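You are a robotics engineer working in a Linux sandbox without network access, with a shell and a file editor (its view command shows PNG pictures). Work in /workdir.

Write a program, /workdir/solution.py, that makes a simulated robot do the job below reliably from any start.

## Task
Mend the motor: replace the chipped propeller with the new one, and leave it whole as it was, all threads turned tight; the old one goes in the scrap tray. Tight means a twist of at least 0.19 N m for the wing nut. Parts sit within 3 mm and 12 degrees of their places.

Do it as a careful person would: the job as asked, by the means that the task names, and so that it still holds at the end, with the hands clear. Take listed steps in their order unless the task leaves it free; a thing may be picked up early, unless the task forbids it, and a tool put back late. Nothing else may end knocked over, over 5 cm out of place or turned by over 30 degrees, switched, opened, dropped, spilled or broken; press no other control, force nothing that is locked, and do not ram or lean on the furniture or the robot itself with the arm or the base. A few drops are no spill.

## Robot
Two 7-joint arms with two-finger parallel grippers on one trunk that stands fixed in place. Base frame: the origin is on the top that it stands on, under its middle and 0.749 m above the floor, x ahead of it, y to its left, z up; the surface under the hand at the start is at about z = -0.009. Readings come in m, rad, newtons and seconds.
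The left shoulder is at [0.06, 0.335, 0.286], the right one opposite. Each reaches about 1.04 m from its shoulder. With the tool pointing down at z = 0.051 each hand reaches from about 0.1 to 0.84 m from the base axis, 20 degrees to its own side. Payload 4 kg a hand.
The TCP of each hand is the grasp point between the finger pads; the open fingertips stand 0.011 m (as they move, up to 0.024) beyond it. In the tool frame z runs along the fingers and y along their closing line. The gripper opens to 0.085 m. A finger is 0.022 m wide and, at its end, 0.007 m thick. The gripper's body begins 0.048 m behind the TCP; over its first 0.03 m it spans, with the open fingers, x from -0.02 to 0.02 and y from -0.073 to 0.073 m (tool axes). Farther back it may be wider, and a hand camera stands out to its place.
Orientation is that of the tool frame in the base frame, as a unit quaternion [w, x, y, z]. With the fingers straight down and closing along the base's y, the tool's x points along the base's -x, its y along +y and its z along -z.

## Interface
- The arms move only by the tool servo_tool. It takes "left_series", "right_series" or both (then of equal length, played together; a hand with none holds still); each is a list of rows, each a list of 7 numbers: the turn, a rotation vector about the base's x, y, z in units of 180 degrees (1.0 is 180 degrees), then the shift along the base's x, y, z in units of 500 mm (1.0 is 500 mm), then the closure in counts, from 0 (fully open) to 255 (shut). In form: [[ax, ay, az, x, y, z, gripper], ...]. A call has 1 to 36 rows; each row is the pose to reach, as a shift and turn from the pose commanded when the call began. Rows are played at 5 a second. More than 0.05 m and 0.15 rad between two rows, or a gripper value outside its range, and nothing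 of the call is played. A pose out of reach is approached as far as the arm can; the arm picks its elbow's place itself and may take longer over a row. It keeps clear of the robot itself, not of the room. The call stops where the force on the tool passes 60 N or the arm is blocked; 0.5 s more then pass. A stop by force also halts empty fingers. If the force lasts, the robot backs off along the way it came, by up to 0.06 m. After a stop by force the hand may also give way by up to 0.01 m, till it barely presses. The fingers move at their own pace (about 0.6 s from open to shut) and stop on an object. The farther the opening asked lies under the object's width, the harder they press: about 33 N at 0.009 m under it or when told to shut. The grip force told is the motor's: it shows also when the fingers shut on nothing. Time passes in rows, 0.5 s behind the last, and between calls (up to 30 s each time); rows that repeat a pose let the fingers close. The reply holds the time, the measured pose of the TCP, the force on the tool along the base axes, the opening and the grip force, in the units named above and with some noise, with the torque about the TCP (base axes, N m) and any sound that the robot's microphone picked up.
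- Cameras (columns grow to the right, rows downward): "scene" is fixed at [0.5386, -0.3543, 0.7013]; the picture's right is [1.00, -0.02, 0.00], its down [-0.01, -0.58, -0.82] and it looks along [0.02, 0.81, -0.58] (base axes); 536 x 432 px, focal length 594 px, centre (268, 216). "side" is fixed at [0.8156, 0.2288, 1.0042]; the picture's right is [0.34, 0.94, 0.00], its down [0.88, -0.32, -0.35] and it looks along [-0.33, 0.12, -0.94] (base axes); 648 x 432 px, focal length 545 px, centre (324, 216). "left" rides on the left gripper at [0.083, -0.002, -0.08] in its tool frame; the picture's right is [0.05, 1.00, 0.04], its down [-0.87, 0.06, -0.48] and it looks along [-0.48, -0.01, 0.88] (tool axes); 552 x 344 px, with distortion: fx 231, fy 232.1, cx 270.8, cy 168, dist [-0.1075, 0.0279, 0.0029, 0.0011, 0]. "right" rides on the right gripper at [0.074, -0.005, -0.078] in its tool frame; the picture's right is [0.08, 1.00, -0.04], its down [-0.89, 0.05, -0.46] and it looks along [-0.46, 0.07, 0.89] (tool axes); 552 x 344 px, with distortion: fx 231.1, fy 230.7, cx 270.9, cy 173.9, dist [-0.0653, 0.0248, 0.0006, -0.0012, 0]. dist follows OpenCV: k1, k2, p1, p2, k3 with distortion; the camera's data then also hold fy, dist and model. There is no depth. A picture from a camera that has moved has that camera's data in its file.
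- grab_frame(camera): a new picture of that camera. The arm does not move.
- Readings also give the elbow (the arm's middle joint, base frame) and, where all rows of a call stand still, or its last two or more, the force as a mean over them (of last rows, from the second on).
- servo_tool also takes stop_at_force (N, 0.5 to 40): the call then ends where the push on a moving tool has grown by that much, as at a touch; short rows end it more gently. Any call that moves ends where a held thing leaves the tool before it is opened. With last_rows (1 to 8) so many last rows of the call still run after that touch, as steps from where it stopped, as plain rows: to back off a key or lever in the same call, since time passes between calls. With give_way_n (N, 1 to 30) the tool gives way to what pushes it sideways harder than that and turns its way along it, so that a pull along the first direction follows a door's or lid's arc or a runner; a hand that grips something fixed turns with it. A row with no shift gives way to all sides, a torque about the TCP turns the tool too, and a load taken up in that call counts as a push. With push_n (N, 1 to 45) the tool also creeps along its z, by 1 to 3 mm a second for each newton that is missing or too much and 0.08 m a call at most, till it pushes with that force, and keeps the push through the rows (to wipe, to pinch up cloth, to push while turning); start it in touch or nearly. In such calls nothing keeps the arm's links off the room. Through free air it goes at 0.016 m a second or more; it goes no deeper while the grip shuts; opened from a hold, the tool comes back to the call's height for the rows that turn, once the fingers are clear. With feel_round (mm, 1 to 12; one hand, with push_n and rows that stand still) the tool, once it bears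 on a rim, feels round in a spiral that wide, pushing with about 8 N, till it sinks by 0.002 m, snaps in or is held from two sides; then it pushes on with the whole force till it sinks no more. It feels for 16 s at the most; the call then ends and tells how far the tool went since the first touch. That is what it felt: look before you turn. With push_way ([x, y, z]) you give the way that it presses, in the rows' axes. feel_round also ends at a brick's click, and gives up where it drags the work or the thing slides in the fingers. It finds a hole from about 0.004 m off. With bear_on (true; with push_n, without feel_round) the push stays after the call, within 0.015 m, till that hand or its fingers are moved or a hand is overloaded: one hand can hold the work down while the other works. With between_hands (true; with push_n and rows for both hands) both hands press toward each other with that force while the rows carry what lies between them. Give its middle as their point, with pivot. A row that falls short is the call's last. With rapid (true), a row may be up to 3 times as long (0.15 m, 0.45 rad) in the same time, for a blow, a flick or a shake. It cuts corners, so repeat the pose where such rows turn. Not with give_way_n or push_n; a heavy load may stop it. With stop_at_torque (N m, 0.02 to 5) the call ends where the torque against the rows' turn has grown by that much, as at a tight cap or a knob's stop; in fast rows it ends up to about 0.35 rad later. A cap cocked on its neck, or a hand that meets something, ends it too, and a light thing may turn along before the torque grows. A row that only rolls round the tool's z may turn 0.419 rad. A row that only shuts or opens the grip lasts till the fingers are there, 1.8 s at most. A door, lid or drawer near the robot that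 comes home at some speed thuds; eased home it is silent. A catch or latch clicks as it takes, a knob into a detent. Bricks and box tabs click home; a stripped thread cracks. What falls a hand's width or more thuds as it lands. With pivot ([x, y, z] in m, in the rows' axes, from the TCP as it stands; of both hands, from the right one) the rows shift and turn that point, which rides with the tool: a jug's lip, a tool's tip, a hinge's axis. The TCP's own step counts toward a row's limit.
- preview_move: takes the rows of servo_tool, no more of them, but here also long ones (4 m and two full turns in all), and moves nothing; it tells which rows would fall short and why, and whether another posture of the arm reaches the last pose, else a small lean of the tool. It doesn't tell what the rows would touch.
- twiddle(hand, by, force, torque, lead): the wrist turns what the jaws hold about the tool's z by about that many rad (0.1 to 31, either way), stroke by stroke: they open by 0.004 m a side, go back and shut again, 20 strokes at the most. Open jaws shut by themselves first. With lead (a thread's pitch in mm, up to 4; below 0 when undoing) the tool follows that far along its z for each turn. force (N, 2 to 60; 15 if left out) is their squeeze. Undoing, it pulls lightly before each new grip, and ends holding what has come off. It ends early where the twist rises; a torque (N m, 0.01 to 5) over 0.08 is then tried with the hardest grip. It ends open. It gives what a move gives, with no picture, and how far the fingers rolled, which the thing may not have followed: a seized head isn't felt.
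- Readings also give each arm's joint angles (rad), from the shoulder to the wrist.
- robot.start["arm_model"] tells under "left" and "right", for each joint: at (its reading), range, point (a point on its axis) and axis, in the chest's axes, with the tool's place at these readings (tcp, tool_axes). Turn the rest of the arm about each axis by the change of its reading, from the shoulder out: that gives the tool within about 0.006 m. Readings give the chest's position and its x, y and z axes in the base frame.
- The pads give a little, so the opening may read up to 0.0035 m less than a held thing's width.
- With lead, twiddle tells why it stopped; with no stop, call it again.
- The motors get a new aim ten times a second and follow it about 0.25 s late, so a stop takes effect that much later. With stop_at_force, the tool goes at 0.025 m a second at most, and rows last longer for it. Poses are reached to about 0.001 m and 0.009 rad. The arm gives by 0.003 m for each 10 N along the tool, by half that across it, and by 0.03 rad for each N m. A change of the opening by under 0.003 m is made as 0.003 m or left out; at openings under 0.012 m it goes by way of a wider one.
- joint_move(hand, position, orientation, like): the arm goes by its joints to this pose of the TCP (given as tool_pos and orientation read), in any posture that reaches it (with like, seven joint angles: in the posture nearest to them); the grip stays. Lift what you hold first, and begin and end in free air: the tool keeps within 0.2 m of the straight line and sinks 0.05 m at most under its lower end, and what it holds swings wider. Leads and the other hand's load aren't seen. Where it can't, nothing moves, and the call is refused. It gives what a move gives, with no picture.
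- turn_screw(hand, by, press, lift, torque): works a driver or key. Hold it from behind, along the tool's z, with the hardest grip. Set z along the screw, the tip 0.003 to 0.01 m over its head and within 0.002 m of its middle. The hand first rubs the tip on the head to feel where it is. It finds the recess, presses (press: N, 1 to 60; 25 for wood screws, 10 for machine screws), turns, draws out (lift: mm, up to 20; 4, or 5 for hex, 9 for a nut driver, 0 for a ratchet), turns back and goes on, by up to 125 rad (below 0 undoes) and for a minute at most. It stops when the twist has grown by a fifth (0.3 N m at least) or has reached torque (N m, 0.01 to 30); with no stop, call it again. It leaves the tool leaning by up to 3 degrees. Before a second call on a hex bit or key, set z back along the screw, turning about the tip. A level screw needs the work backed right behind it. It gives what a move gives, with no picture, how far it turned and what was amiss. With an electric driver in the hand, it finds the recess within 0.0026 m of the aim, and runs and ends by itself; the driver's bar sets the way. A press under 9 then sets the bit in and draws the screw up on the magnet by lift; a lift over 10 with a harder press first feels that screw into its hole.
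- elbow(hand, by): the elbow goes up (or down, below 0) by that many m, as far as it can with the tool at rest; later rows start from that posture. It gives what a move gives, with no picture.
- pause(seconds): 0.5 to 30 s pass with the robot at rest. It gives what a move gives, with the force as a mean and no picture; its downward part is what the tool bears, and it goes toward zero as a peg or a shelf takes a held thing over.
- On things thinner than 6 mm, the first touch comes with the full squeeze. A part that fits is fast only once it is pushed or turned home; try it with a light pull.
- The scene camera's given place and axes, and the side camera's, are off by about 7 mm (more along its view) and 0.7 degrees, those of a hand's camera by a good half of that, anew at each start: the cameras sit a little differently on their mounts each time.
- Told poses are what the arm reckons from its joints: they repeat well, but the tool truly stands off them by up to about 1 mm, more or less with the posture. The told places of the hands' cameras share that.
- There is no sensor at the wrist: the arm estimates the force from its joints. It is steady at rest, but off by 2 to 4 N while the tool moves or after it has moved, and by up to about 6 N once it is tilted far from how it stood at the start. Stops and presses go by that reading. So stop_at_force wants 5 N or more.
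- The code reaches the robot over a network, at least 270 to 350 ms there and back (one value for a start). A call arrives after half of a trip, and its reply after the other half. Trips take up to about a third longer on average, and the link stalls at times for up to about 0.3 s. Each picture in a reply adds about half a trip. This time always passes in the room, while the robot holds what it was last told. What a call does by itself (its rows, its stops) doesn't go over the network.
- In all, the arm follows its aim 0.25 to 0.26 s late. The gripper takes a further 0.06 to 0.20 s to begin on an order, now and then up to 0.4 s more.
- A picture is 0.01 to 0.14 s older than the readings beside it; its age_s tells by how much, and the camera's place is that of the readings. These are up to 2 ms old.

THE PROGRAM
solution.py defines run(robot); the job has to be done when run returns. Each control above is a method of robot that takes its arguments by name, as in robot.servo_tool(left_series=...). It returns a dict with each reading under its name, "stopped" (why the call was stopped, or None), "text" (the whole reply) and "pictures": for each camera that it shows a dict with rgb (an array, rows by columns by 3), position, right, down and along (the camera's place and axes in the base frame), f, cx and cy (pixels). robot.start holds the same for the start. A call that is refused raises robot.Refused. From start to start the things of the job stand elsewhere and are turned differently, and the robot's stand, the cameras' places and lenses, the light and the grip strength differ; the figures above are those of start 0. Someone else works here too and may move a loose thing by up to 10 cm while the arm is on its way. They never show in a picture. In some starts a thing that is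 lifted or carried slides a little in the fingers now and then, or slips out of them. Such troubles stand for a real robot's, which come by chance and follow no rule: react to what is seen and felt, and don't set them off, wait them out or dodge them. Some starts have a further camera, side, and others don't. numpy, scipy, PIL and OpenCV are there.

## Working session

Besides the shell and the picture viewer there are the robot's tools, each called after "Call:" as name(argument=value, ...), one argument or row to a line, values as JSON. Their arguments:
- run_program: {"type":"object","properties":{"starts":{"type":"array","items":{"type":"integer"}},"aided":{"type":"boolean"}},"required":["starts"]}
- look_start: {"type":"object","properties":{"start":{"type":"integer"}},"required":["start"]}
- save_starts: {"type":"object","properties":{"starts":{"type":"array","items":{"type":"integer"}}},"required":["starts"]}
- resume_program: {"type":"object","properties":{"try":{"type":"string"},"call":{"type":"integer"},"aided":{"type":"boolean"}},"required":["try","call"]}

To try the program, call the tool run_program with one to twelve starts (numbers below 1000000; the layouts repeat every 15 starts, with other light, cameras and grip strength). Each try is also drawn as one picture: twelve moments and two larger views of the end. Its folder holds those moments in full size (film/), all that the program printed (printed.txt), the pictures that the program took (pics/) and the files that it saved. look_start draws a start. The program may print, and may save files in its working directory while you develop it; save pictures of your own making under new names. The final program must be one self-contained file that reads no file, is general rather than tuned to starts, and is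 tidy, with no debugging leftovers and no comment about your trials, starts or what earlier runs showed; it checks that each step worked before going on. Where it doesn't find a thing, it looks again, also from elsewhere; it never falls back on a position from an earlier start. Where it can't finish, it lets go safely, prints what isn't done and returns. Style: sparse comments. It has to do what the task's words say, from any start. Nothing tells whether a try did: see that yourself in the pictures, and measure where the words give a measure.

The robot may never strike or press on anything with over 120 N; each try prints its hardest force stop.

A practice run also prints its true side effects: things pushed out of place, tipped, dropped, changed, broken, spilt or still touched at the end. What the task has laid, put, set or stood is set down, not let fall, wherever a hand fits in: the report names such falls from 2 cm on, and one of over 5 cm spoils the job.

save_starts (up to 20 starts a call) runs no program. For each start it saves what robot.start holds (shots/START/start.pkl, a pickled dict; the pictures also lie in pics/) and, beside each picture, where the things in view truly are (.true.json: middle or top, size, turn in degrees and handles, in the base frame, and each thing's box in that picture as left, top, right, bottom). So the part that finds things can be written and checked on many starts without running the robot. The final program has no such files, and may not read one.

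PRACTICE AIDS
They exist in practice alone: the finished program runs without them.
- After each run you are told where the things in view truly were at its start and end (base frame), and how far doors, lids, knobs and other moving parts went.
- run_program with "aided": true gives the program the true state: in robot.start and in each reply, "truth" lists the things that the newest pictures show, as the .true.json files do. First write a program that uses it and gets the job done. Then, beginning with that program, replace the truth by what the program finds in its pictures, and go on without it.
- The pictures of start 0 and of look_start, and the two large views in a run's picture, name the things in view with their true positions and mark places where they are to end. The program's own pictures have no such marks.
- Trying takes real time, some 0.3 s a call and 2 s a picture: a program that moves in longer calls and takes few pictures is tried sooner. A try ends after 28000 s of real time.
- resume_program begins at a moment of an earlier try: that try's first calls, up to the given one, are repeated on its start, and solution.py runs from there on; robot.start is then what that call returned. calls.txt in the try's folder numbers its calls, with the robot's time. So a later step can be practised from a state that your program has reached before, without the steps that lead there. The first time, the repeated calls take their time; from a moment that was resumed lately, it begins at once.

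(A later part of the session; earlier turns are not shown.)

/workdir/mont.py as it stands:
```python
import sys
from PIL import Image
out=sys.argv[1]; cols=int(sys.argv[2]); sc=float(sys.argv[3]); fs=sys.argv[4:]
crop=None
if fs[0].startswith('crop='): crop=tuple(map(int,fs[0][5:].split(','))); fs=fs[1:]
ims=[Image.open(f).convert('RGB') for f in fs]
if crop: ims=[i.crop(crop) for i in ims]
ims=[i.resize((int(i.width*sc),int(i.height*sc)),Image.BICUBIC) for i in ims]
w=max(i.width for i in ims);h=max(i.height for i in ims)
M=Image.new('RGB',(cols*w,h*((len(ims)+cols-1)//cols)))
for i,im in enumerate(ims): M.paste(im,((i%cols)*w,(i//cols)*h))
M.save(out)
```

Call:
run_program(
  starts=[396,401,411,416,390,392,394,398,400,403],
  aided=true,
)

```text
start 396: the program ran to its end; ended at 627 s after 251 calls; force stops 0; side effects: none; picture: runs/058_start396/film.png
truly, at the start (base frame, m): new propeller middle [0.244, -0.322, 0.016], turned 113.0 degrees; zinc anode washer middle [0.209, -0.601, 0.108], turned -88.0 degrees; wing nut middle [0.209, -0.601, 0.126], turned -119.0 degrees; chipped propeller middle [0.209, -0.601, 0.086], turned -88.0 degrees; scrap tray top [0.214, -0.81, 0.002], turned -96.0 degrees; yellow plug middle [0.396, -0.123, 0.007], turned -133.0 degrees; scrap tray middle [0.214, -0.81, 0.01], turned -96.0 degrees
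truly, at the end (base frame, m): new propeller middle [0.24, -0.322, 0.016], turned 112.0 degrees; zinc anode washer middle [0.209, -0.602, 0.108], turned -88.0 degrees; wing nut middle [0.373, -0.58, 0.01], turned -96.0 degrees; chipped propeller middle [0.209, -0.602, 0.086], turned -88.0 degrees; scrap tray top [0.214, -0.81, 0.002], turned -96.0 degrees; leaflet middle [0.49, -0.519, 0.132], turned -95.0 degrees; scrap tray middle [0.214, -0.81, 0.01], turned -96.0 degrees
The wing nut is not where it should be; looking for it.
The wing nut is not where it should be; looking for it.
The wing nut is not where it should be; looking for it.
The wing nut is not where it should be; looking for it.
The wing nut is not where it should be; looking for it.
The wing nut is not where it should be; looking for it.
END the wing nut keeps getting away

start 401: the program ran to its end; ended at 861 s after 336 calls; force stops 0; side effects: none; picture: runs/058_start401/film.png
truly, at the start (base frame, m): new propeller middle [0.158, -0.123, 0.015], turned 176.0 degrees; zinc anode washer middle [0.23, -0.372, 0.107], turned -84.0 degrees; wing nut middle [0.23, -0.372, 0.122], turned -84.0 degrees; chipped propeller middle [0.23, -0.372, 0.085], turned -84.0 degrees; scrap tray top [0.275, -0.565, 0.002], turned -93.0 degrees; leaflet middle [0.516, -0.246, 0.131], turned -80.0 degrees; yellow plug middle [0.367, 0.099, 0.006], turned -104.0 degrees; scrap tray middle [0.275, -0.565, 0.009], turned -93.0 degrees
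truly, at the end (base frame, m): new propeller middle [0.158, -0.123, 0.015], turned 176.0 degrees; zinc anode washer middle [0.23, -0.372, 0.107], turned -84.0 degrees; wing nut middle [0.32, -0.138, 0.009], turned -177.0 degrees; chipped propeller middle [0.23, -0.372, 0.085], turned -84.0 degrees; scrap tray top [0.275, -0.565, 0.002], turned -93.0 degrees; leaflet middle [0.518, -0.245, 0.131], turned -80.0 degrees; yellow plug middle [0.367, 0.099, 0.006], turned -104.0 degrees
The wing nut is not where it should be; looking for it.
The wing nut is not where it should be; looking for it.
The wing nut is not where it should be; looking for it.
END the wing nut could not be picked up

start 411: the program ran to its end; ended at 962 s after 389 calls; force stops 0; side effects: none; picture: runs/058_start411/film.png
truly, at the start (base frame, m): new propeller middle [0.244, -0.323, 0.016], turned 113.0 degrees; zinc anode washer middle [0.209, -0.601, 0.108], turned -88.0 degrees; wing nut middle [0.209, -0.601, 0.126], turned -119.0 degrees; chipped propeller middle [0.209, -0.601, 0.086], turned -88.0 degrees; scrap tray top [0.214, -0.81, 0.002], turned -96.0 degrees; scrap tray middle [0.214, -0.81, 0.01], turned -96.0 degrees; yellow plug middle [0.396, -0.124, 0.007], turned -134.0 degrees
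truly, at the end (base frame, m): new propeller middle [0.244, -0.323, 0.016], turned 113.0 degrees; zinc anode washer middle [0.209, -0.601, 0.108], turned -88.0 degrees; wing nut middle [0.026, -0.527, 0.009], turned 112.0 degrees; chipped propeller middle [0.209, -0.601, 0.086], turned -88.0 degrees; scrap tray top [0.214, -0.81, 0.002], turned -96.0 degrees; scrap tray middle [0.214, -0.81, 0.01], turned -96.0 degrees
The wing nut is not where it should be; looking for it.
The wing nut is not where it should be; looking for it.
The wing nut is not where it should be; looking for it.
The wing nut is not where it should be; looking for it.
The wing nut is not where it should be; looking for it.
The wing nut is not where it should be; looking for it.
END the wing nut keeps getting away

start 416: the program ran to its end; ended at 853 s after 374 calls; force stops 0; side effects: none; picture: runs/058_start416/film.png
truly, at the start (base frame, m): new propeller middle [0.158, -0.123, 0.015], turned 176.0 degrees; zinc anode washer middle [0.23, -0.372, 0.107], turned -84.0 degrees; wing nut middle [0.23, -0.372, 0.122], turned -84.0 degrees; chipped propeller middle [0.23, -0.372, 0.085], turned -84.0 degrees; scrap tray top [0.275, -0.565, 0.002], turned -93.0 degrees; scrap tray middle [0.275, -0.565, 0.009], turned -93.0 degrees; leaflet middle [0.516, -0.246, 0.131], turned -80.0 degrees; yellow plug middle [0.367, 0.099, 0.006], turned -104.0 degrees
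truly, at the end (base frame, m): new propeller middle [0.158, -0.123, 0.015], turned 176.0 degrees; zinc anode washer middle [0.23, -0.372, 0.107], turned -84.0 degrees; wing nut middle [0.375, -0.117, 0.009], turned 29.0 degrees; chipped propeller middle [0.23, -0.372, 0.085], turned -84.0 degrees; scrap tray top [0.275, -0.565, 0.002], turned -93.0 degrees; leaflet middle [0.524, -0.248, 0.131], turned -81.0 degrees; yellow plug middle [0.367, 0.099, 0.006], turned -104.0 degrees
The wing nut is not where it should be; looking for it.
The wing nut is not where it should be; looking for it.
The wing nut is not where it should be; looking for it.
The wing nut is not where it should be; looking for it.
The wing nut is not where it should be; looking for it.
The wing nut is not where it should be; looking for it.
END the wing nut keeps getting away

start 390: the program ran to its end; ended at 471 s after 213 calls; force stops 0; side effects: tp nut on the floor; picture: runs/058_start390/film.png
truly, at the start (base frame, m): new propeller middle [0.381, 0.322, 0.008], turned -70.0 degrees; zinc anode washer middle [0.505, 0.412, 0.099], turned 46.0 degrees; wing nut middle [0.505, 0.412, 0.114], turned 46.0 degrees; chipped propeller middle [0.505, 0.412, 0.078], turned 46.0 degrees; scrap tray top [0.649, 0.559, -0.006], turned 54.0 degrees; leaflet middle [0.399, 0.677, 0.123], turned 47.0 degrees; scrap tray middle [0.649, 0.559, 0.002], turned 54.0 degrees; yellow plug middle [0.092, 0.183, -0.002], turned 9.0 degrees
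truly, at the end (base frame, m): new propeller middle [0.381, 0.322, 0.008], turned -70.0 degrees; zinc anode washer middle [0.505, 0.412, 0.099], turned 46.0 degrees; wing nut middle [0.427, 0.027, -0.739], turned 175.0 degrees; chipped propeller middle [0.505, 0.412, 0.078], turned 46.0 degrees; scrap tray top [0.649, 0.559, -0.006], turned 54.0 degrees
The wing nut is not where it should be; looking for it.
The wing nut is not where it should be; looking for it.
The wing nut is not where it should be; looking for it.
END the wing nut is nowhere in sight

start 392: the program ran to its end; ended at 850 s after 368 calls; force stops 0; side effects: none; picture: runs/058_start392/film.png
truly, at the start (base frame, m): new propeller middle [0.257, 0.358, 0.008], turned 137.0 degrees; zinc anode washer middle [0.467, 0.462, 0.1], turned 50.0 degrees; wing nut middle [0.467, 0.462, 0.118], turned -19.0 degrees; chipped propeller middle [0.467, 0.462, 0.078], turned 50.0 degrees; scrap tray top [0.575, 0.6, -0.005], turned 31.0 degrees; leaflet middle [0.225, 0.701, 0.124], turned 56.0 degrees; scrap tray middle [0.575, 0.6, 0.002], turned 31.0 degrees
truly, at the end (base frame, m): new propeller middle [0.257, 0.358, 0.008], turned 137.0 degrees; zinc anode washer middle [0.467, 0.461, 0.1], turned 51.0 degrees; wing nut middle [0.557, 0.457, 0.002], turned 80.0 degrees; chipped propeller middle [0.467, 0.461, 0.078], turned 51.0 degrees; scrap tray top [0.574, 0.599, -0.005], turned 30.0 degrees; scrap tray middle [0.574, 0.599, 0.002], turned 30.0 degrees
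The wing nut is not where it should be; looking for it.
The wing nut is not where it should be; looking for it.
The wing nut is not where it should be; looking for it.
The wing nut is not where it should be; looking for it.
END the wing nut could not be picked up

start 394: the program ran to its end; ended at 297 s after 135 calls; force stops 0; side effects: tp nut on the floor; picture: runs/058_start394/film.png
truly, at the start (base frame, m): new propeller middle [0.478, 0.155, 0.01], turned -42.0 degrees; zinc anode washer middle [0.532, 0.378, 0.101], turned 43.0 degrees; wing nut middle [0.532, 0.378, 0.117], turned -139.0 degrees; chipped propeller middle [0.532, 0.378, 0.08], turned 43.0 degrees; scrap tray top [0.667, 0.496, -0.004], turned 50.0 degrees; leaflet middle [0.369, 0.677, 0.126], turned 45.0 degrees; yellow plug middle [0.111, 0.157, 0.001], turned 62.0 degrees
truly, at the end (base frame, m): new propeller middle [0.478, 0.155, 0.01], turned -42.0 degrees; zinc anode washer middle [0.532, 0.378, 0.101], turned 43.0 degrees; wing nut middle [0.699, 0.19, -0.737], turned 68.0 degrees; chipped propeller middle [0.532, 0.378, 0.08], turned 43.0 degrees; scrap tray top [0.667, 0.496, -0.004], turned 50.0 degrees; yellow plug middle [0.111, 0.157, 0.001], turned 62.0 degrees
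The wing nut is not where it should be; looking for it.
END the wing nut is nowhere in sight

start 398: the program ran to its end; ended at 655 s after 313 calls; force stops 0; side effects: none; picture: runs/058_start398/film.png
truly, at the start (base frame, m): new propeller middle [0.339, 0.211, 0.009], turned 15.0 degrees; zinc anode washer middle [0.498, 0.416, 0.1], turned 48.0 degrees; wing nut middle [0.498, 0.416, 0.118], turned -72.0 degrees; chipped propeller middle [0.498, 0.416, 0.079], turned 48.0 degrees; scrap tray top [0.606, 0.558, -0.005], turned 53.0 degrees; leaflet middle [0.209, 0.585, 0.124], turned 54.0 degrees; scrap tray middle [0.606, 0.558, 0.003], turned 53.0 degrees; yellow plug middle [0.096, 0.184, -0.001], turned -5.0 degrees
truly, at the end (base frame, m): new propeller middle [0.338, 0.211, 0.009], turned 16.0 degrees; zinc anode washer middle [0.498, 0.416, 0.1], turned 48.0 degrees; wing nut middle [0.484, 0.185, 0.002], turned -74.0 degrees; chipped propeller middle [0.498, 0.416, 0.079], turned 48.0 degrees; scrap tray top [0.606, 0.558, -0.005], turned 53.0 degrees
The wing nut is not where it should be; looking for it.
The wing nut is not where it should be; looking for it.
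The wing nut is not where it should be; looking for it.
The wing nut is not where it should be; looking for it.
The wing nut is not where it should be; looking for it.
The wing nut is not where it should be; looking for it.
END the wing nut keeps getting away

start 400: the program ran to its end; ended at 643 s after 290 calls; force stops 0; side effects: none; picture: runs/058_start400/film.png
truly, at the start (base frame, m): new propeller middle [0.252, 0.343, 0.007], turned -7.0 degrees; zinc anode washer middle [0.484, 0.414, 0.099], turned 49.0 degrees; wing nut middle [0.484, 0.414, 0.114], turned 49.0 degrees; chipped propeller middle [0.484, 0.414, 0.077], turned 49.0 degrees; scrap tray top [0.604, 0.547, -0.006], turned 43.0 degrees; leaflet middle [0.36, 0.69, 0.123], turned 52.0 degrees; scrap tray middle [0.604, 0.547, 0.001], turned 43.0 degrees
truly, at the end (base frame, m): new propeller middle [0.25, 0.34, 0.007], turned 2.0 degrees; zinc anode washer middle [0.484, 0.414, 0.099], turned 49.0 degrees; wing nut middle [0.58, 0.295, 0.001], turned -16.0 degrees; chipped propeller middle [0.484, 0.414, 0.077], turned 49.0 degrees; scrap tray top [0.604, 0.547, -0.006], turned 43.0 degrees; scrap tray middle [0.604, 0.547, 0.001], turned 43.0 degrees
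The wing nut is not where it should be; looking for it.
The wing nut is not where it should be; looking for it.
The wing nut is not where it should be; looking for it.
The wing nut is not where it should be; looking for it.
The wing nut is not where it should be; looking for it.
The wing nut is not where it should be; looking for it.
END the wing nut keeps getting away

start 403: the program ran to its end; ended at 773 s after 369 calls; force stops 0; side effects: none; picture: runs/058_start403/film.png
truly, at the start (base frame, m): new propeller middle [0.35, 0.271, 0.008], turned -32.0 degrees; zinc anode washer middle [0.512, 0.374, 0.1], turned 45.0 degrees; wing nut middle [0.512, 0.374, 0.115], turned 45.0 degrees; chipped propeller middle [0.512, 0.374, 0.078], turned 45.0 degrees; scrap tray top [0.64, 0.497, -0.005], turned 52.0 degrees; leaflet middle [0.309, 0.563, 0.124], turned 50.0 degrees; yellow plug middle [0.091, 0.188, -0.001], turned 27.0 degrees; scrap tray middle [0.64, 0.497, 0.002], turned 52.0 degrees
truly, at the end (base frame, m): new propeller middle [0.35, 0.271, 0.008], turned -31.0 degrees; zinc anode washer middle [0.512, 0.374, 0.1], turned 45.0 degrees; wing nut middle [0.552, 0.216, 0.002], turned 136.0 degrees; chipped propeller middle [0.512, 0.374, 0.078], turned 45.0 degrees; scrap tray top [0.64, 0.497, -0.005], turned 52.0 degrees; scrap tray middle [0.64, 0.497, 0.002], turned 52.0 degrees
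The wing nut is not where it should be; looking for it.
The wing nut is not where it should be; looking for it.
The wing nut is not where it should be; looking for it.
The wing nut is not where it should be; looking for it.
The wing nut is not where it should be; looking for it.
The wing nut is not where it should be; looking for it.
END the wing nut keeps getting away
```

```bash
cd /workdir && cat f5.sh; tail -n 90 runs/058_start401/log.txt | ./f5.sh 170
```

```text
#!/bin/bash
sed 's/err \[[^]]*\] //; s/Mz [^ ]* //; s/F \[[^]]*\] //; s/  */ /g; s/\(left\|right\) hand out of reach, approached as far as the arm can//; s/(1 is at the shoulder)//; s/stopped in row \([0-9]*\) ([a-z]* hand): the force.*/TOUCH \1/' | cut -c1-${1:-200}
== take wing nut
 go t=489.2 p [ 0.2409 -0.1208 0.1802] yaw -112.0 roll 0.33 lean [ 7. -2.8] open 0.068 
again wing nut #45 [ 0.2475 -0.105 0.0084] yaw 156.6 tilt 144.1 score 0.85 ERR [-0.5 -0. -0.6] yaw 0.6 tilt 143
 reach t=492.1 p [ 0.2444 -0.1132 0.0766] yaw -112.1 roll 0.32 lean [ 7.1 -2.8] open 0.068 
again wing nut #46 [ 0.2473 -0.1053 0.0085] yaw 155.8 tilt 142.5 score 0.83 ERR [-0.7 -0.3 -0.5] yaw -0.2 tilt 143
 reach t=495.8 p [ 0.2472 -0.107 0.0228] yaw -112.6 roll 0.30 lean [ 7. -2.8] open 0.068 
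again wing nut #47 [ 0.247 -0.1058 0.0086] yaw 155.0 tilt 142.0 score 0.88 ERR [-1. -0.8 -0.4] yaw -1.0 tilt 143
 eased t=499.1 p [ 0.2465 -0.1068 0.0226] yaw -113.4 roll 0.29 lean [ 7. -2.9] open 0.0439 
 closed t=500.3 p [ 0.2465 -0.1068 0.0227] yaw -113.4 roll 0.29 lean [ 7. -2.9] open 0.0439 
 go t=502.1 p [ 0.2433 -0.1133 0.0772] yaw -113.4 roll 0.30 lean [ 7. -2.9] open 0.0439 
 go t=504.3 p [ 0.2431 -0.1129 0.1806] yaw -113.4 roll 0.30 lean [ 6.9 -3. ] open 0.0439 
 go t=507.8 p [ 0.3245 -0.1315 0.1801] yaw -90.3 roll 0.93 lean [-45. 0.2] open 0.0439 
spot [ 0.325 -0.142 -0.001] clear 0.06 valid 1.0 0.0
 go t=510.9 p [ 0.3243 -0.1321 0.0537] yaw -90.3 roll 0.93 lean [-44.9 0.1] open 0.0439 
regard wing nut #49 [ 0.3243 -0.142 0.0442] yaw -1.3 tilt 90.1 score 0.79 ERR [-0.7 0. 0.2] yaw -0.3 tilt 91
 shift [-0.3 0. -0.3] turn [ 0.8 -0. 0.8] 
 go t=512.7 p [ 0.3248 -0.1319 0.0483] yaw -89.0 roll 0.95 lean [-44.9 -0.9] open 0.0439 
 go t=516.5 p [ 0.3238 -0.1315 0.0218] yaw -89.0 roll 0.95 lean [-44.9 -0.7] open 0.0439 TOUCH 14
 go t=520.4 p [ 0.3239 -0.1316 0.181 ] yaw -89.0 roll 0.95 lean [-44.8 -0.8] open 0.0601 
 JOINTS [ 0.632 0.209 -0.01 1.258 0. 1.676 0.948] t=527.0 p [ 0.3795 -0.0899 0.4199] yaw -88.9 roll 0.95 lean [-0. 0.2] open 0.0601 
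 go t=531.8 p [ 0.3246 -0.2004 0.1806] yaw -90.3 roll 1.11 lean [27. -0.2] open 0.068 
again wing nut #50 [ 0.3186 -0.1371 0.0038] yaw 4.1 tilt 95.3 score 0.63 ERR [-1.4 0.9 -5.2] yaw 1.1 tilt 90
 reach t=534.7 p [ 0.3212 -0.1697 0.0674] yaw -86.1 roll 1.09 lean [26.9 2.2] open 0.068 
again wing nut #51 [ 0.3188 -0.1378 -0.002 ] yaw 2.6 tilt 93.5 score 0.77 ERR [ -1.2 0.2 -11. ] yaw -0.4 tilt 90
 reach t=539.9 p [ 0.3185 -0.1473 0.0185] yaw -87.4 roll 1.00 lean [27. 1.1] open 0.068 TOUCH 13
 BLOCKED at 0.2
 go t=541.7 p [ 0.3191 -0.1715 0.068 ] yaw -87.4 roll 1.07 lean [27. 0.9] open 0.068 
 go t=543.9 p [ 0.3186 -0.1711 0.1804] yaw -87.3 roll 1.07 lean [27. 1.] open 0.068 
part_in wing nut #54 [ 0.3189 -0.1379 0.0091] yaw 12.2 tilt 0.0 score 0.39 ERR [-1.1 0.1 0.1] yaw 9.2 tilt 90
part_in wing nut #54 [ 0.3182 -0.1383 0.0103] yaw 5.0 tilt 88.8 score 0.68 ERR [-1.8 -0.3 1.3] yaw 2.0 tilt 90
 go t=582.4 p [ 0.3219 -0.1922 0.1803] yaw -85.3 roll 1.17 lean [26. 2.] open 0.0562 
again wing nut #55 [ 0.3179 -0.1375 0.0108] yaw 3.2 tilt 92.4 score 0.68 ERR [-2.1 0.5 1.8] yaw 0.2 tilt 90
 reach t=585.3 p [ 0.3191 -0.1679 0.0742] yaw -85.3 roll 1.09 lean [26. 2.] open 0.0562 
again wing nut #56 [ 0.3183 -0.1378 0.0023] yaw 2.6 tilt 91.9 score 0.68 ERR [-1.7 0.2 -6.7] yaw -0.4 tilt 90
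 reach t=589.4 p [ 0.3185 -0.1466 0.0211] yaw -86.3 roll 1.02 lean [26. 1.8] open 0.0562 TOUCH 14
 BLOCKED at 0.3
 go t=591.2 p [ 0.3201 -0.171 0.07 ] yaw -86.3 roll 1.09 lean [26. 1.6] open 0.0562 
 go t=593.4 p [ 0.3201 -0.1704 0.1807] yaw -86.3 roll 1.09 lean [26. 1.7] open 0.0562 
part_in wing nut #59 [ 0.3186 -0.138 0.0107] yaw 12.2 tilt 9.7 score 0.41 ERR [-1.4 -0. 1.7] yaw 9.2 tilt 90
part_in wing nut #59 [ 0.3196 -0.1385 0.0095] yaw 3.8 tilt 89.0 score 0.71 ERR [-0.4 -0.5 0.5] yaw 0.8 tilt 90
 go t=631.3 p [ 0.3233 -0.1941 0.1803] yaw -86.4 roll 1.15 lean [26. 1.5] open 0.0562 
again wing nut #60 [ 0.3176 -0.137 0.0057] yaw 1.7 tilt 94.8 score 0.70 ERR [-2.4 1. -3.3] yaw -1.3 tilt 90
 reach t=634.2 p [ 0.3193 -0.1682 0.0694] yaw -86.4 roll 1.08 lean [25.9 1.5] open 0.0562 
again wing nut #61 [ 0.3188 -0.1382 -0.0021] yaw 1.5 tilt 93.3 score 0.75 ERR [ -1.2 -0.2 -11.1] yaw -1.5 tilt 90
 reach t=638.1 p [ 0.3197 -0.1486 0.0209] yaw -86.8 roll 1.02 lean [25.9 1.4] open 0.0562 TOUCH 13
 BLOCKED at 0.1
 go t=639.9 p [ 0.3207 -0.1736 0.071 ] yaw -86.8 roll 1.08 lean [25.9 1.4] open 0.0562 
 go t=642.1 p [ 0.3203 -0.1727 0.1804] yaw -86.8 roll 1.08 lean [25.9 1.4] open 0.0562 
part_in wing nut #64 [ 0.3189 -0.1378 0.0091] yaw 9.6 tilt 0.0 score 0.39 ERR [-1.1 0.2 0.1] yaw 6.6 tilt 90
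part_in wing nut #64 [ 0.3196 -0.1383 0.0095] yaw 4.8 tilt 89.1 score 0.68 ERR [-0.4 -0.3 0.5] yaw 1.8 tilt 90
 go t=678.6 p [ 0.3238 -0.194 0.1805] yaw -86.0 roll 1.17 lean [26.2 2. ] open 0.0562 
again wing nut #65 [ 0.3174 -0.1376 0.0101] yaw 5.6 tilt 91.2 score 0.69 ERR [-2.6 0.4 1.1] yaw 2.6 tilt 90
 reach t=681.5 p [ 0.3205 -0.1689 0.0737] yaw -83.8 roll 1.12 lean [25.8 2.8] open 0.0562 
again wing nut #66 [ 0.3185 -0.1382 0.0004] yaw 3.8 tilt 91.2 score 0.69 ERR [-1.5 -0.2 -8.6] yaw 0.8 tilt 90
 reach t=685.5 p [ 0.3192 -0.1487 0.0211] yaw -85.6 roll 1.04 lean [26.1 2. ] open 0.0562 TOUCH 14
 BLOCKED at 0.3
 go t=687.3 p [ 0.3209 -0.1727 0.0697] yaw -85.7 roll 1.11 lean [26.3 2. ] open 0.0554 
 go t=689.5 p [ 0.321 -0.173 0.1802] yaw -85.7 roll 1.11 lean [26.1 1.8] open 0.0554 
part_in wing nut #69 [ 0.3187 -0.1378 0.0091] yaw 13.2 tilt 0.0 score 0.41 ERR [-1.3 0.2 0.1] yaw 10.2 tilt 90
part_in wing nut #69 [ 0.3184 -0.1381 0.0104] yaw 6.0 tilt 87.7 score 0.66 ERR [-1.6 -0.1 1.4] yaw 3.0 tilt 90
 go t=725.4 p [ 0.323 -0.1907 0.1794] yaw -85.2 roll 1.17 lean [24.9 1.8] open 0.0565 
again wing nut #70 [ 0.3175 -0.1375 0.0104] yaw 2.6 tilt 93.7 score 0.70 ERR [-2.5 0.5 1.4] yaw -0.4 tilt 90
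 reach t=728.3 p [ 0.3204 -0.1677 0.0738] yaw -85.7 roll 1.08 lean [24.9 1.7] open 0.0565 
again wing nut #71 [ 0.3185 -0.1384 -0.0003] yaw 1.8 tilt 91.3 score 0.72 ERR [-1.5 -0.4 -9.3] yaw -1.2 tilt 90
 reach t=732.3 p [ 0.3195 -0.1472 0.021 ] yaw -87.2 roll 1.01 lean [24.6 1.3] open 0.0565 TOUCH 13
 BLOCKED at 0.3
 go t=734.1 p [ 0.3207 -0.1709 0.071 ] yaw -87.3 roll 1.07 lean [24.6 1.1] open 0.0565 
 go t=736.3 p [ 0.3207 -0.1708 0.1804] yaw -87.3 roll 1.07 lean [24.6 1.1] open 0.0565 
part_in wing nut #74 [ 0.3186 -0.1378 0.0091] yaw 9.9 tilt 0.0 score 0.40 ERR [-1.4 0.2 0.1] yaw 6.9 tilt 90
part_in wing nut #74 [ 0.3181 -0.1381 0.0105] yaw 6.1 tilt 87.6 score 0.67 ERR [-1.9 -0.1 1.5] yaw 3.1 tilt 90
 go t=772.4 p [ 0.3229 -0.1907 0.1804] yaw -85.3 roll 1.17 lean [24.4 1.9] open 0.0565 
again wing nut #75 [ 0.3177 -0.138 0.0102] yaw 3.7 tilt 90.3 score 0.65 ERR [-2.3 0. 1.2] yaw 0.7 tilt 90
 reach t=775.2 p [ 0.3195 -0.1678 0.0743] yaw -86.2 roll 1.08 lean [24.8 1.5] open 0.0565 
again wing nut #76 [ 0.3185 -0.1382 0.0006] yaw 1.6 tilt 91.0 score 0.70 ERR [-1.5 -0.2 -8.4] yaw -1.4 tilt 90
 reach t=779.3 p [ 0.3183 -0.147 0.0215] yaw -87.9 roll 0.99 lean [24.7 1. ] open 0.0518 TOUCH 13
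 BLOCKED at -0.1
 go t=781.1 p [ 0.3193 -0.1706 0.0715] yaw -87.8 roll 1.05 lean [24.8 0.8] open 0.0562 
 go t=783.3 p [ 0.3199 -0.1706 0.1799] yaw -87.8 roll 1.05 lean [24.7 0.7] open 0.0562 
part_in wing nut #79 [ 0.3188 -0.1377 0.0091] yaw 11.0 tilt 0.0 score 0.40 ERR [-1.2 0.3 0.1] yaw 8.0 tilt 90
part_in wing nut #79 [ 0.3184 -0.1381 0.0103] yaw 4.7 tilt 87.4 score 0.63 ERR [-1.6 -0.1 1.3] yaw 1.7 tilt 90
 go t=819.2 p [ 0.3213 -0.1902 0.1792] yaw -86.7 roll 1.14 lean [24.2 1.1] open 0.0562 
again wing nut #80 [ 0.3176 -0.1374 0.0069] yaw 2.5 tilt 95.5 score 0.68 ERR [-2.4 0.6 -2.1] yaw -0.5 tilt 90
 reach t=822.1 p [ 0.3203 -0.1672 0.0704] yaw -85.3 roll 1.10 lean [24.4 1.8] open 0.0562 
again wing nut #81 [ 0.3191 -0.1383 -0.0014] yaw 2.0 tilt 91.7 score 0.74 ERR [ -0.9 -0.3 -10.4] yaw -1.0 tilt 90
 reach t=826.0 p [ 0.3196 -0.1483 0.0207] yaw -86.7 roll 1.02 lean [24.4 1.3] open 0.0562 TOUCH 13
 BLOCKED at -0.1
 go t=827.8 p [ 0.3213 -0.1716 0.071 ] yaw -86.7 roll 1.08 lean [24.4 1.3] open 0.0562 
 go t=830.0 p [ 0.3211 -0.1713 0.1809] yaw -86.6 roll 1.08 lean [24.4 1.1] open 0.0562 
part_in wing nut #84 [ 0.3187 -0.1379 0.0091] yaw 11.8 tilt 0.0 score 0.40 ERR [-1.3 0.1 0.1] yaw 8.8 tilt 90
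part_in wing nut #84 [ 0.3194 -0.1383 0.0097] yaw 3.7 tilt 88.1 score 0.68 ERR [-0.6 -0.3 0.7] yaw 0.7 tilt 90
```

```bash
cd /workdir && grep -n "^LEVEL\|^LOOSE\|^ON_SHAFT\|^SLID\|^IN_HAND" -B1 -A1 dev/*.py | grep -v final_055 | head -30; sed -n '/^def fit/,/^def best_fit/p' dev/p1*.py; awk '/== take/{n=NR} {a[NR]=$0} END{for(i=n;i<=NR;i++)print a[i]}' runs/058_start392/log.txt | ./f5.sh 150 | head -70
```

```text
--
dev/p1b_find.py-26-Pose = namedtuple("Pose", "p R score", defaults=[0.0])
dev/p1b_find.py:27:LEVEL = np.array([0.01, 0.01, 1e-5, 1e-5, 1e-5, 0.2])
dev/p1b_find.py:28:ON_SHAFT = np.array([0.0003, 0.0003, 0.004, 1e-5, 1e-5, 0.2])
dev/p1b_find.py:29:SLID = np.array([0.00015, 0.00015, 0.004, 1e-5, 1e-5, 0.2])
dev/p1b_find.py:30:IN_HAND = np.array([0.003, 0.0005, 0.002, 0.01, 0.1, 0.1])
dev/p1b_find.py:31:LOOSE = np.array([0.01, 0.01, 0.005, 0.2, 0.2, 0.2])
dev/p1b_find.py-32-
def fit(shape, views, guess, slack, reaches=(6, 4, 2.5, 2), frame=np.eye(3)):
    """Lay a shape's outline on the pictures' edges; slack is the doubt in its shift and turn along frame."""
    def pose(x):
        x = x * slack
        return guess.p + frame @ x[:3], turn(frame @ x[3:]) @ guess.R

    def errors(x):
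        p, R = pose(x)
        return np.concatenate([e.errors(p, R, reach / 2) for e in edges] + [x])

    x = np.zeros(6)
    for reach in reaches:
        edges = [Edges(view, shape, *pose(x), reach) for view in views]
        x = least_squares(errors, x, max_nfev=4).x
    showing = max(sum(min(1, 2 * e.seen.mean()) for e in edges), np.ceil(0.6 * len(views)))
    return Pose(*pose(x), sum(e.score(*pose(x)) for e in edges) / showing)


def best_fit(shape, views, guesses, slack, frame=np.eye(3)):
== take wing nut
 go t=580.7 p [0.5772 0.4534 0.1744] yaw 169.9 roll -0.41 lean [1.6 8.8] open 0.0561 
again wing nut #57 [0.5573 0.4564 0.0026] yaw 80.0 tilt 0.0 score 0.82 ERR [ 0.3 -0.6 0.6] yaw 0.0 tilt 0
 reach t=583.7 p [0.5678 0.4546 0.0735] yaw 169.9 roll -0.41 lean [1.6 8.8] open 0.0561 
again wing nut #58 [0.5574 0.4568 0.0026] yaw 79.9 tilt 0.0 score 0.81 ERR [ 0.4 -0.2 0.6] yaw -0.1 tilt 0
 reach t=587.2 p [0.5621 0.4562 0.0337] yaw 170.0 roll -0.42 lean [1.9 8.6] open 0.0561 TOUCH 11
 BLOCKED at 20.6
 go t=589.0 p [0.57 0.4544 0.0876] yaw 169.9 roll -0.42 lean [1.4 8.9] open 0.0561 
 go t=591.1 p [0.57 0.454 0.1736] yaw 169.9 roll -0.42 lean [1.4 8.9] open 0.0561 
part_in wing nut #61 [0.5573 0.4564 0.0026] yaw 80.1 tilt 0.0 score 0.76 ERR [ 0.3 -0.6 0.6] yaw 0.1 tilt 0
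part_in wing nut #61 [0.5575 0.4565 0.0094] yaw 84.9 tilt 164.4 score 0.45 ERR [ 0.5 -0.5 7.4] yaw 4.9 tilt 0
 go t=620.9 p [0.5762 0.4533 0.1731] yaw 170.3 roll -0.41 lean [1.7 8.7] open 0.0561 
again wing nut #62 [0.5573 0.4566 0.0026] yaw 80.3 tilt 0.0 score 0.81 ERR [ 0.3 -0.4 0.6] yaw 0.3 tilt 0
 reach t=623.9 p [0.568 0.4545 0.0726] yaw 170.3 roll -0.41 lean [1.7 8.7] open 0.0561 
again wing nut #63 [0.5574 0.4567 0.0026] yaw 79.5 tilt 0.0 score 0.83 ERR [ 0.4 -0.3 0.6] yaw -0.5 tilt 0
 reach t=627.4 p [0.5619 0.4558 0.0334] yaw 170.0 roll -0.42 lean [2.1 8.6] open 0.0563 TOUCH 11
 BLOCKED at 20.2
 go t=629.2 p [0.57 0.4539 0.0877] yaw 169.5 roll -0.41 lean [1.7 8.8] open 0.0561 
 go t=631.3 p [0.57 0.4539 0.1743] yaw 169.5 roll -0.41 lean [1.7 8.8] open 0.0561 
part_in wing nut #66 [0.5572 0.4565 0.0026] yaw 80.2 tilt 0.0 score 0.76 ERR [ 0.2 -0.5 0.6] yaw 0.2 tilt 0
part_in wing nut #66 [0.557 0.4566 0.0026] yaw 79.7 tilt 180.0 score 0.59 ERR [ 0. -0.4 0.6] yaw -0.3 tilt 0
 go t=661.2 p [0.5766 0.4538 0.173 ] yaw 169.9 roll -0.40 lean [0.9 9. ] open 0.0561 
again wing nut #67 [0.5573 0.4564 0.0026] yaw 80.3 tilt 0.0 score 0.79 ERR [ 0.3 -0.6 0.6] yaw 0.3 tilt 0
 reach t=664.2 p [0.5683 0.4537 0.0728] yaw 169.9 roll -0.41 lean [0.9 9.1] open 0.0561 
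again wing nut #68 [0.5574 0.4564 0.0026] yaw 79.9 tilt 0.0 score 0.82 ERR [ 0.4 -0.6 0.6] yaw -0.1 tilt 0
 reach t=667.8 p [0.5622 0.4556 0.0339] yaw 169.5 roll -0.43 lean [1.4 9. ] open 0.0563 TOUCH 11
 BLOCKED at 20.9
 go t=669.7 p [0.5699 0.4538 0.0873] yaw 169.5 roll -0.42 lean [1.3 8.9] open 0.0561 
 go t=671.7 p [0.5709 0.4535 0.1732] yaw 169.5 roll -0.42 lean [1.3 8.9] open 0.0561 
part_in wing nut #71 [0.5572 0.4566 0.0026] yaw 80.3 tilt 0.0 score 0.77 ERR [ 0.2 -0.4 0.6] yaw 0.3 tilt 0
part_in wing nut #71 [0.557 0.4567 0.0026] yaw 80.4 tilt 180.0 score 0.61 ERR [ 0. -0.3 0.6] yaw 0.4 tilt 0
 go t=700.2 p [0.5717 0.5421 0.1729] yaw -99.3 roll 1.01 lean [-41.8 6.5] open 0.0337 
again wing nut #72 [0.5572 0.4569 0.0026] yaw 80.2 tilt 0.0 score 0.61 ERR [ 0.2 -0.1 0.6] yaw 0.2 tilt 0
 reach t=703.4 p [0.5674 0.5077 0.0655] yaw -99.5 roll 1.06 lean [-41. 7.1] open 0.0341 
again wing nut #73 [0.5572 0.4575 0.0026] yaw 79.6 tilt 0.0 score 0.46 ERR [0.2 0.5 0.6] yaw -0.4 tilt 0
 reach t=705.4 p [0.5683 0.5066 0.0658] yaw -99.5 roll 1.06 lean [-40.5 7.3] open 0.0337 TOUCH 3
 BLOCKED at 49.1
 go t=707.2 p [0.5763 0.5393 0.1087] yaw -99.4 roll 1.01 lean [-40.6 6.9] open 0.0337 
 go t=709.1 p [0.5767 0.5387 0.1763] yaw -99.4 roll 1.01 lean [-40.7 6.8] open 0.0337 
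part_in wing nut #76 [0.5572 0.4565 0.0026] yaw 80.2 tilt 0.0 score 0.77 ERR [ 0.2 -0.5 0.6] yaw 0.2 tilt 0
part_in wing nut #76 [0.5575 0.4561 0.0052] yaw 85.9 tilt 163.6 score 0.45 ERR [ 0.5 -0.9 3.2] yaw 5.9 tilt 0
 go t=737.4 p [0.5786 0.4501 0.1764] yaw 170.3 roll -0.40 lean [1.2 9. ] open 0.0561 
again wing nut #77 [0.5573 0.4563 0.0026] yaw 80.1 tilt 0.0 score 0.78 ERR [ 0.3 -0.7 0.6] yaw 0.1 tilt 0
 reach t=740.4 p [0.5701 0.4517 0.0751] yaw 170.3 roll -0.41 lean [1.2 9.1] open 0.0561 
again wing nut #78 [0.5576 0.4566 0.0026] yaw 79.8 tilt 0.0 score 0.83 ERR [ 0.6 -0.4 0.6] yaw -0.2 tilt 0
 reach t=744.0 p [0.5635 0.4531 0.0336] yaw 169.8 roll -0.42 lean [1.5 9.1] open 0.0561 TOUCH 11
 BLOCKED at 20.6
 go t=745.9 p [0.5736 0.4487 0.0869] yaw 169.9 roll -0.41 lean [1.3 9. ] open 0.0561 
 go t=747.9 p [0.5739 0.4489 0.174 ] yaw 169.8 roll -0.41 lean [1.4 9. ] open 0.0561 
part_in wing nut #81 [0.5572 0.4565 0.0026] yaw 80.1 tilt 0.0 score 0.76 ERR [ 0.2 -0.5 0.6] yaw 0.1 tilt 0
part_in wing nut #81 [0.5575 0.4561 0.0062] yaw 84.3 tilt 163.0 score 0.46 ERR [ 0.5 -0.9 4.2] yaw 4.3 tilt 0
 go t=776.3 p [0.5735 0.54 0.173 ] yaw -100.0 roll 1.00 lean [-41.5 7.1] open 0.0332 
again wing nut #82 [0.5574 0.4574 0.0026] yaw 80.8 tilt 0.0 score 0.56 ERR [0.4 0.4 0.6] yaw 0.8 tilt 0
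 reach t=779.5 p [0.5685 0.5058 0.065 ] yaw -99.1 roll 1.07 lean [-41.1 6.9] open 0.0337 
again wing nut #83 [0.5576 0.4582 0.0026] yaw 79.7 tilt 0.0 score 0.49 ERR [0.6 1.2 0.6] yaw -0.3 tilt 0
 reach t=781.5 p [0.5695 0.5048 0.0652] yaw -99.2 roll 1.07 lean [-40.4 7.1] open 0.0332 TOUCH 3
 BLOCKED at 48.4
 go t=783.4 p [0.5787 0.5358 0.1097] yaw -99.2 roll 1.02 lean [-40.6 6.8] open 0.0332 
 go t=785.2 p [0.5793 0.5354 0.1774] yaw -99.2 roll 1.02 lean [-40.6 6.7] open 0.0332 
part_in wing nut #86 [0.5571 0.4566 0.0026] yaw 80.1 tilt 0.0 score 0.76 ERR [ 0.1 -0.4 0.6] yaw 0.1 tilt 0
part_in wing nut #86 [0.5567 0.4567 0.0026] yaw 80.9 tilt 180.0 score 0.50 ERR [-0.3 -0.3 0.6] yaw 0.9 tilt 0
 go t=813.1 p [0.5798 0.4486 0.1772] yaw 170.0 roll -0.41 lean [1.3 9.3] open 0.0563 
again wing nut #87 [0.557 0.4567 0.0026] yaw 79.7 tilt 0.0 score 0.75 ERR [ 0. -0.3 0.6] yaw -0.3 tilt 0
 reach t=816.0 p [0.5714 0.4507 0.0766] yaw 170.0 roll -0.42 lean [1.3 9.3] open 0.0563 
again wing nut #88 [0.5574 0.4566 0.0026] yaw 80.2 tilt 0.0 score 0.79 ERR [ 0.4 -0.4 0.6] yaw 0.2 tilt 0
 reach t=819.8 p [0.5655 0.4528 0.033 ] yaw 170.1 roll -0.42 lean [1.8 8.9] open 0.0563 TOUCH 12
 BLOCKED at 20.0
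 go t=821.6 p [0.5773 0.4486 0.0859] yaw 170.1 roll -0.40 lean [1.7 9. ] open 0.0563 
 go t=823.7 p [0.5774 0.4482 0.1734] yaw 170.1 roll -0.40 lean [1.7 8.8] open 0.0563 
part_in wing nut #91 [0.5572 0.4564 0.0026] yaw 80.1 tilt 0.0 score 0.77 ERR [ 0.2 -0.6 0.6] yaw 0.1 tilt 0
```

```bash
cd /workdir && ls runs/058_start392/pics | sed -n 108,135p; python3 mont.py /tmp/m.png 2 1.5 runs/058_start392/pics/057_left.png runs/058_start392/pics/058_left.png runs/058_start392/pics/059_left.png runs/058_start392/pics/060_left.png
```

```text
263_left.png
265_left.json
265_left.png
275_left.json
275_left.png
277_left.json
277_left.png
279_left.json
279_left.png
295_left.json
295_left.png
297_left.json
297_left.png
299_left.json
299_left.png
303_left.json
303_left.png
305_left.json
305_left.png
312_left.json
312_left.png
314_left.json
314_left.png
316_left.json
316_left.png
320_left.json
320_left.png
322_left.jsonTraceback (most recent call last):
  File "/workdir/mont.py", line 6, in <module>
    ims=[Image.open(f).convert('RGB') for f in fs]
         ~~~~~~~~~~^^^
    fp = builtins.open(filename, "rb")
FileNotFoundError: [Errno 2] No such file or directory: 'runs/058_start392/pics/057_left.png'
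```

```bash
cd /workdir && python3 mont.py /tmp/m.png 2 1.3 runs/058_start392/pics/{295,297,299,303}_left.png
```

```text
(no output)
```

View /tmp/m.png

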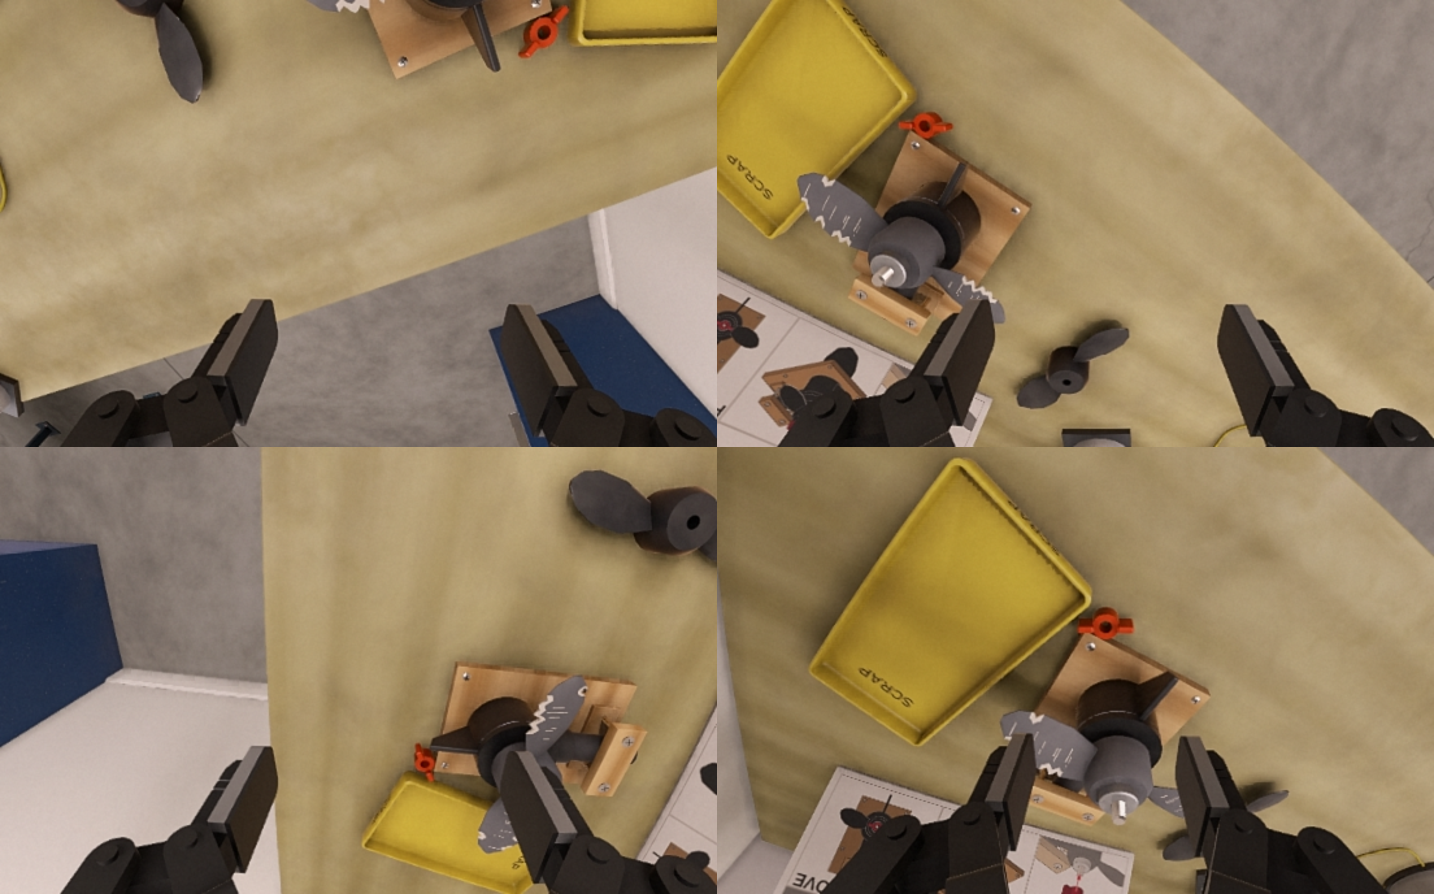

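```bash
cd /workdir && sed -n 1,40p dev/p1b_find.py; grep -n "obstacles" dev/p3_job.py; sed -n '/^def box/,/^def /p;/^def ring/,/^def /p;/^def footprint/,/^def /p' dev/p0_head.py dev/p1*.py; cat dev/x8.py; sed -n '/^def tip_length/,/^class /p' dev/p2_arm.py dev/p1a_view.py
```

```text
def millimetres(*pieces):
    return [np.vstack(piece) / 1000 for piece in pieces]


WING = bevelled((9.3, 21.8), (-2.9, 2.9), (3.3, 21), 1.25)
BOSS = [ring(10.4, 0), ring(10.8, 0.4), ring(10.8, 14.7), ring(10.4, 15.1)]
BLADE = np.array([(22, -10.1, 9.5), (49.6, -20.9, 10.8), (75.2, -23.4, 13.3), (90.5, -19.4, 14.7),
                  (98.6, -10.6, 17.5), (97.5, -4.6, 17.8), (89.7, 6, 19.5), (76.1, 14.8, 20.9),
                  (59.8, 18, 22.5), (46.3, 18.3, 23.1), (22.2, 10.9, 24.2)])
HUB = [ring(26, 0), ring(26, 25.3), ring(21, 34)]
SLOT = box((-0.025, 0.025), (-0.0025, 0.0025), (0,))[[0, 1, 3, 2]]
OPPOSITE = [-1, -1, 1]
NUT = Shape(millimetres(BOSS, WING, WING * OPPOSITE), [(ring(0.0052, 0.0151), 1), (ring(0.0052, 0), -1)], redness)
PROPELLER = Shape(millimetres(HUB, BLADE, BLADE * OPPOSITE),
                  [(ring(0.0051, 0.034), 1), (ring(0.021, 0.034), 1), (ring(0.0255, 0), -1), (SLOT, -1)])
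WASHER = Shape(millimetres([ring(13, 0), ring(14, 1), ring(14, 8), ring(13, 9)]),
               [(ring(0.0052, 0.009), 1), (ring(0.0139, 0.008), 1), (ring(0.0052, 0), -1), (ring(0.0139, 0.001), -1)])
TRAY = Shape([np.vstack([box((-0.065, 0.065), (-0.125, 0.125), (0.019, 0.022)),
                         box((-0.062, 0.062), (-0.122, 0.122), (0,))])], tint=yellowness)

# Heights over the bench of the propeller's seat, the washer's, the nut's and the shaft's end.
PROPELLER_SEAT, WASHER_SEAT, NUT_SEAT, SHAFT_END = 0.070, 0.104, 0.113, 0.125
PITCH = 0.0015
CELL = 0.005

Pose = namedtuple("Pose", "p R score", defaults=[0.0])
LEVEL = np.array([0.01, 0.01, 1e-5, 1e-5, 1e-5, 0.2])
ON_SHAFT = np.array([0.0003, 0.0003, 0.004, 1e-5, 1e-5, 0.2])
SLID = np.array([0.00015, 0.00015, 0.004, 1e-5, 1e-5, 0.2])
IN_HAND = np.array([0.003, 0.0005, 0.002, 0.01, 0.1, 0.1])
LOOSE = np.array([0.01, 0.01, 0.005, 0.2, 0.2, 0.2])


def turns_of(count, tips=(0,)):
    """Turns spread over half a circle, each after each tipping about x."""
    return [rz(k * PI / count) @ turn([tip, 0, 0]) for tip in tips for k in range(count)]


def tilt_of(pose):
    return np.arccos(np.clip(pose.R[2, 2], -1, 1))
173:        self.obstacles = self.shaft + MOTOR @ self.motor.R.T
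294:        clearance = min(gap(HAND, (self.obstacles - p) @ R), p[2] + np.min(HAND @ R[2]) - self.bench)
315:                    + 600 * max(0, 0.004 - finger_gap(width + 0.012, (self.obstacles - p) @ R))
def ring(radius, z, count=40):
    angles = np.arange(count) * 2 * PI / count
    return np.column_stack([radius * np.cos(angles), radius * np.sin(angles), np.full(count, z)])


def box(xs, ys, zs):
def box(xs, ys, zs):
    return np.array([[x, y, z] for x in xs for y in ys for z in zs], float)


def bevelled(xs, ys, zs, bevel):
def footprint(grid, pose, half_x, half_y):
    local = (grid - pose.p) @ rz(yaw_of(pose))
    return (np.abs(local[..., 0]) < half_x) & (np.abs(local[..., 1]) < half_y)


def depth_in(mask):


def run(robot):
    print(robot.start['text'][:900])
    job=restore(robot,'/workdir/runs/056_start1001/state_screw_on_wing_nut.pkl')
    for a in job.arms: a.aim=(a.p,a.R)
    a=job.arm; print(a.p,np.degrees(split(a.R)[1]),'tips',a.tips-job.bench,job.bench)
    for c in ('right','scene','side'):
        try: r=robot.grab_frame(camera=c); print([ (t['name'],t.get('centre'),t.get('tilt'),t.get('yaw')) for t in r['truth'] if 'nut' in t['name']])
        except Exception as e: print(e)
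def tip_length(width):
    """How far the fingertips stand beyond the TCP at an opening."""
    return np.sqrt(0.0571 ** 2 - (width / 2 - 0.0058) ** 2) - 0.0332


def tip_droop(R, width):
    """How far the fingertips' lowest corner lies under their middle."""
    return np.abs(R[2, :2]) @ [0.011, width / 2 + 0.007]


def finger_boxes(p, R, width):
    half, tip = width / 2, tip_length(width)
    boxes = [box((-0.022, 0.022), (-0.08, 0.08), (-0.075, -0.045))]
    for side in (-1, 1):
        boxes.append(box((-0.0125, 0.0125), (side * (half - 0.001), side * (half + 0.009)), (-0.03, tip + 0.0015)))
        boxes.append(np.vstack([box((-0.015, 0.015), (side * (half + 0.004), side * (half + 0.018)), (tip - 0.015,)),
                                box((-0.022, 0.022), (side * (half - 0.002), side * (half + 0.035)), (tip - 0.04,)),
                                box((-0.022, 0.022), (0, side * 0.08), (-0.06,))]))
    return [p + corners @ R.T for corners in boxes]
```

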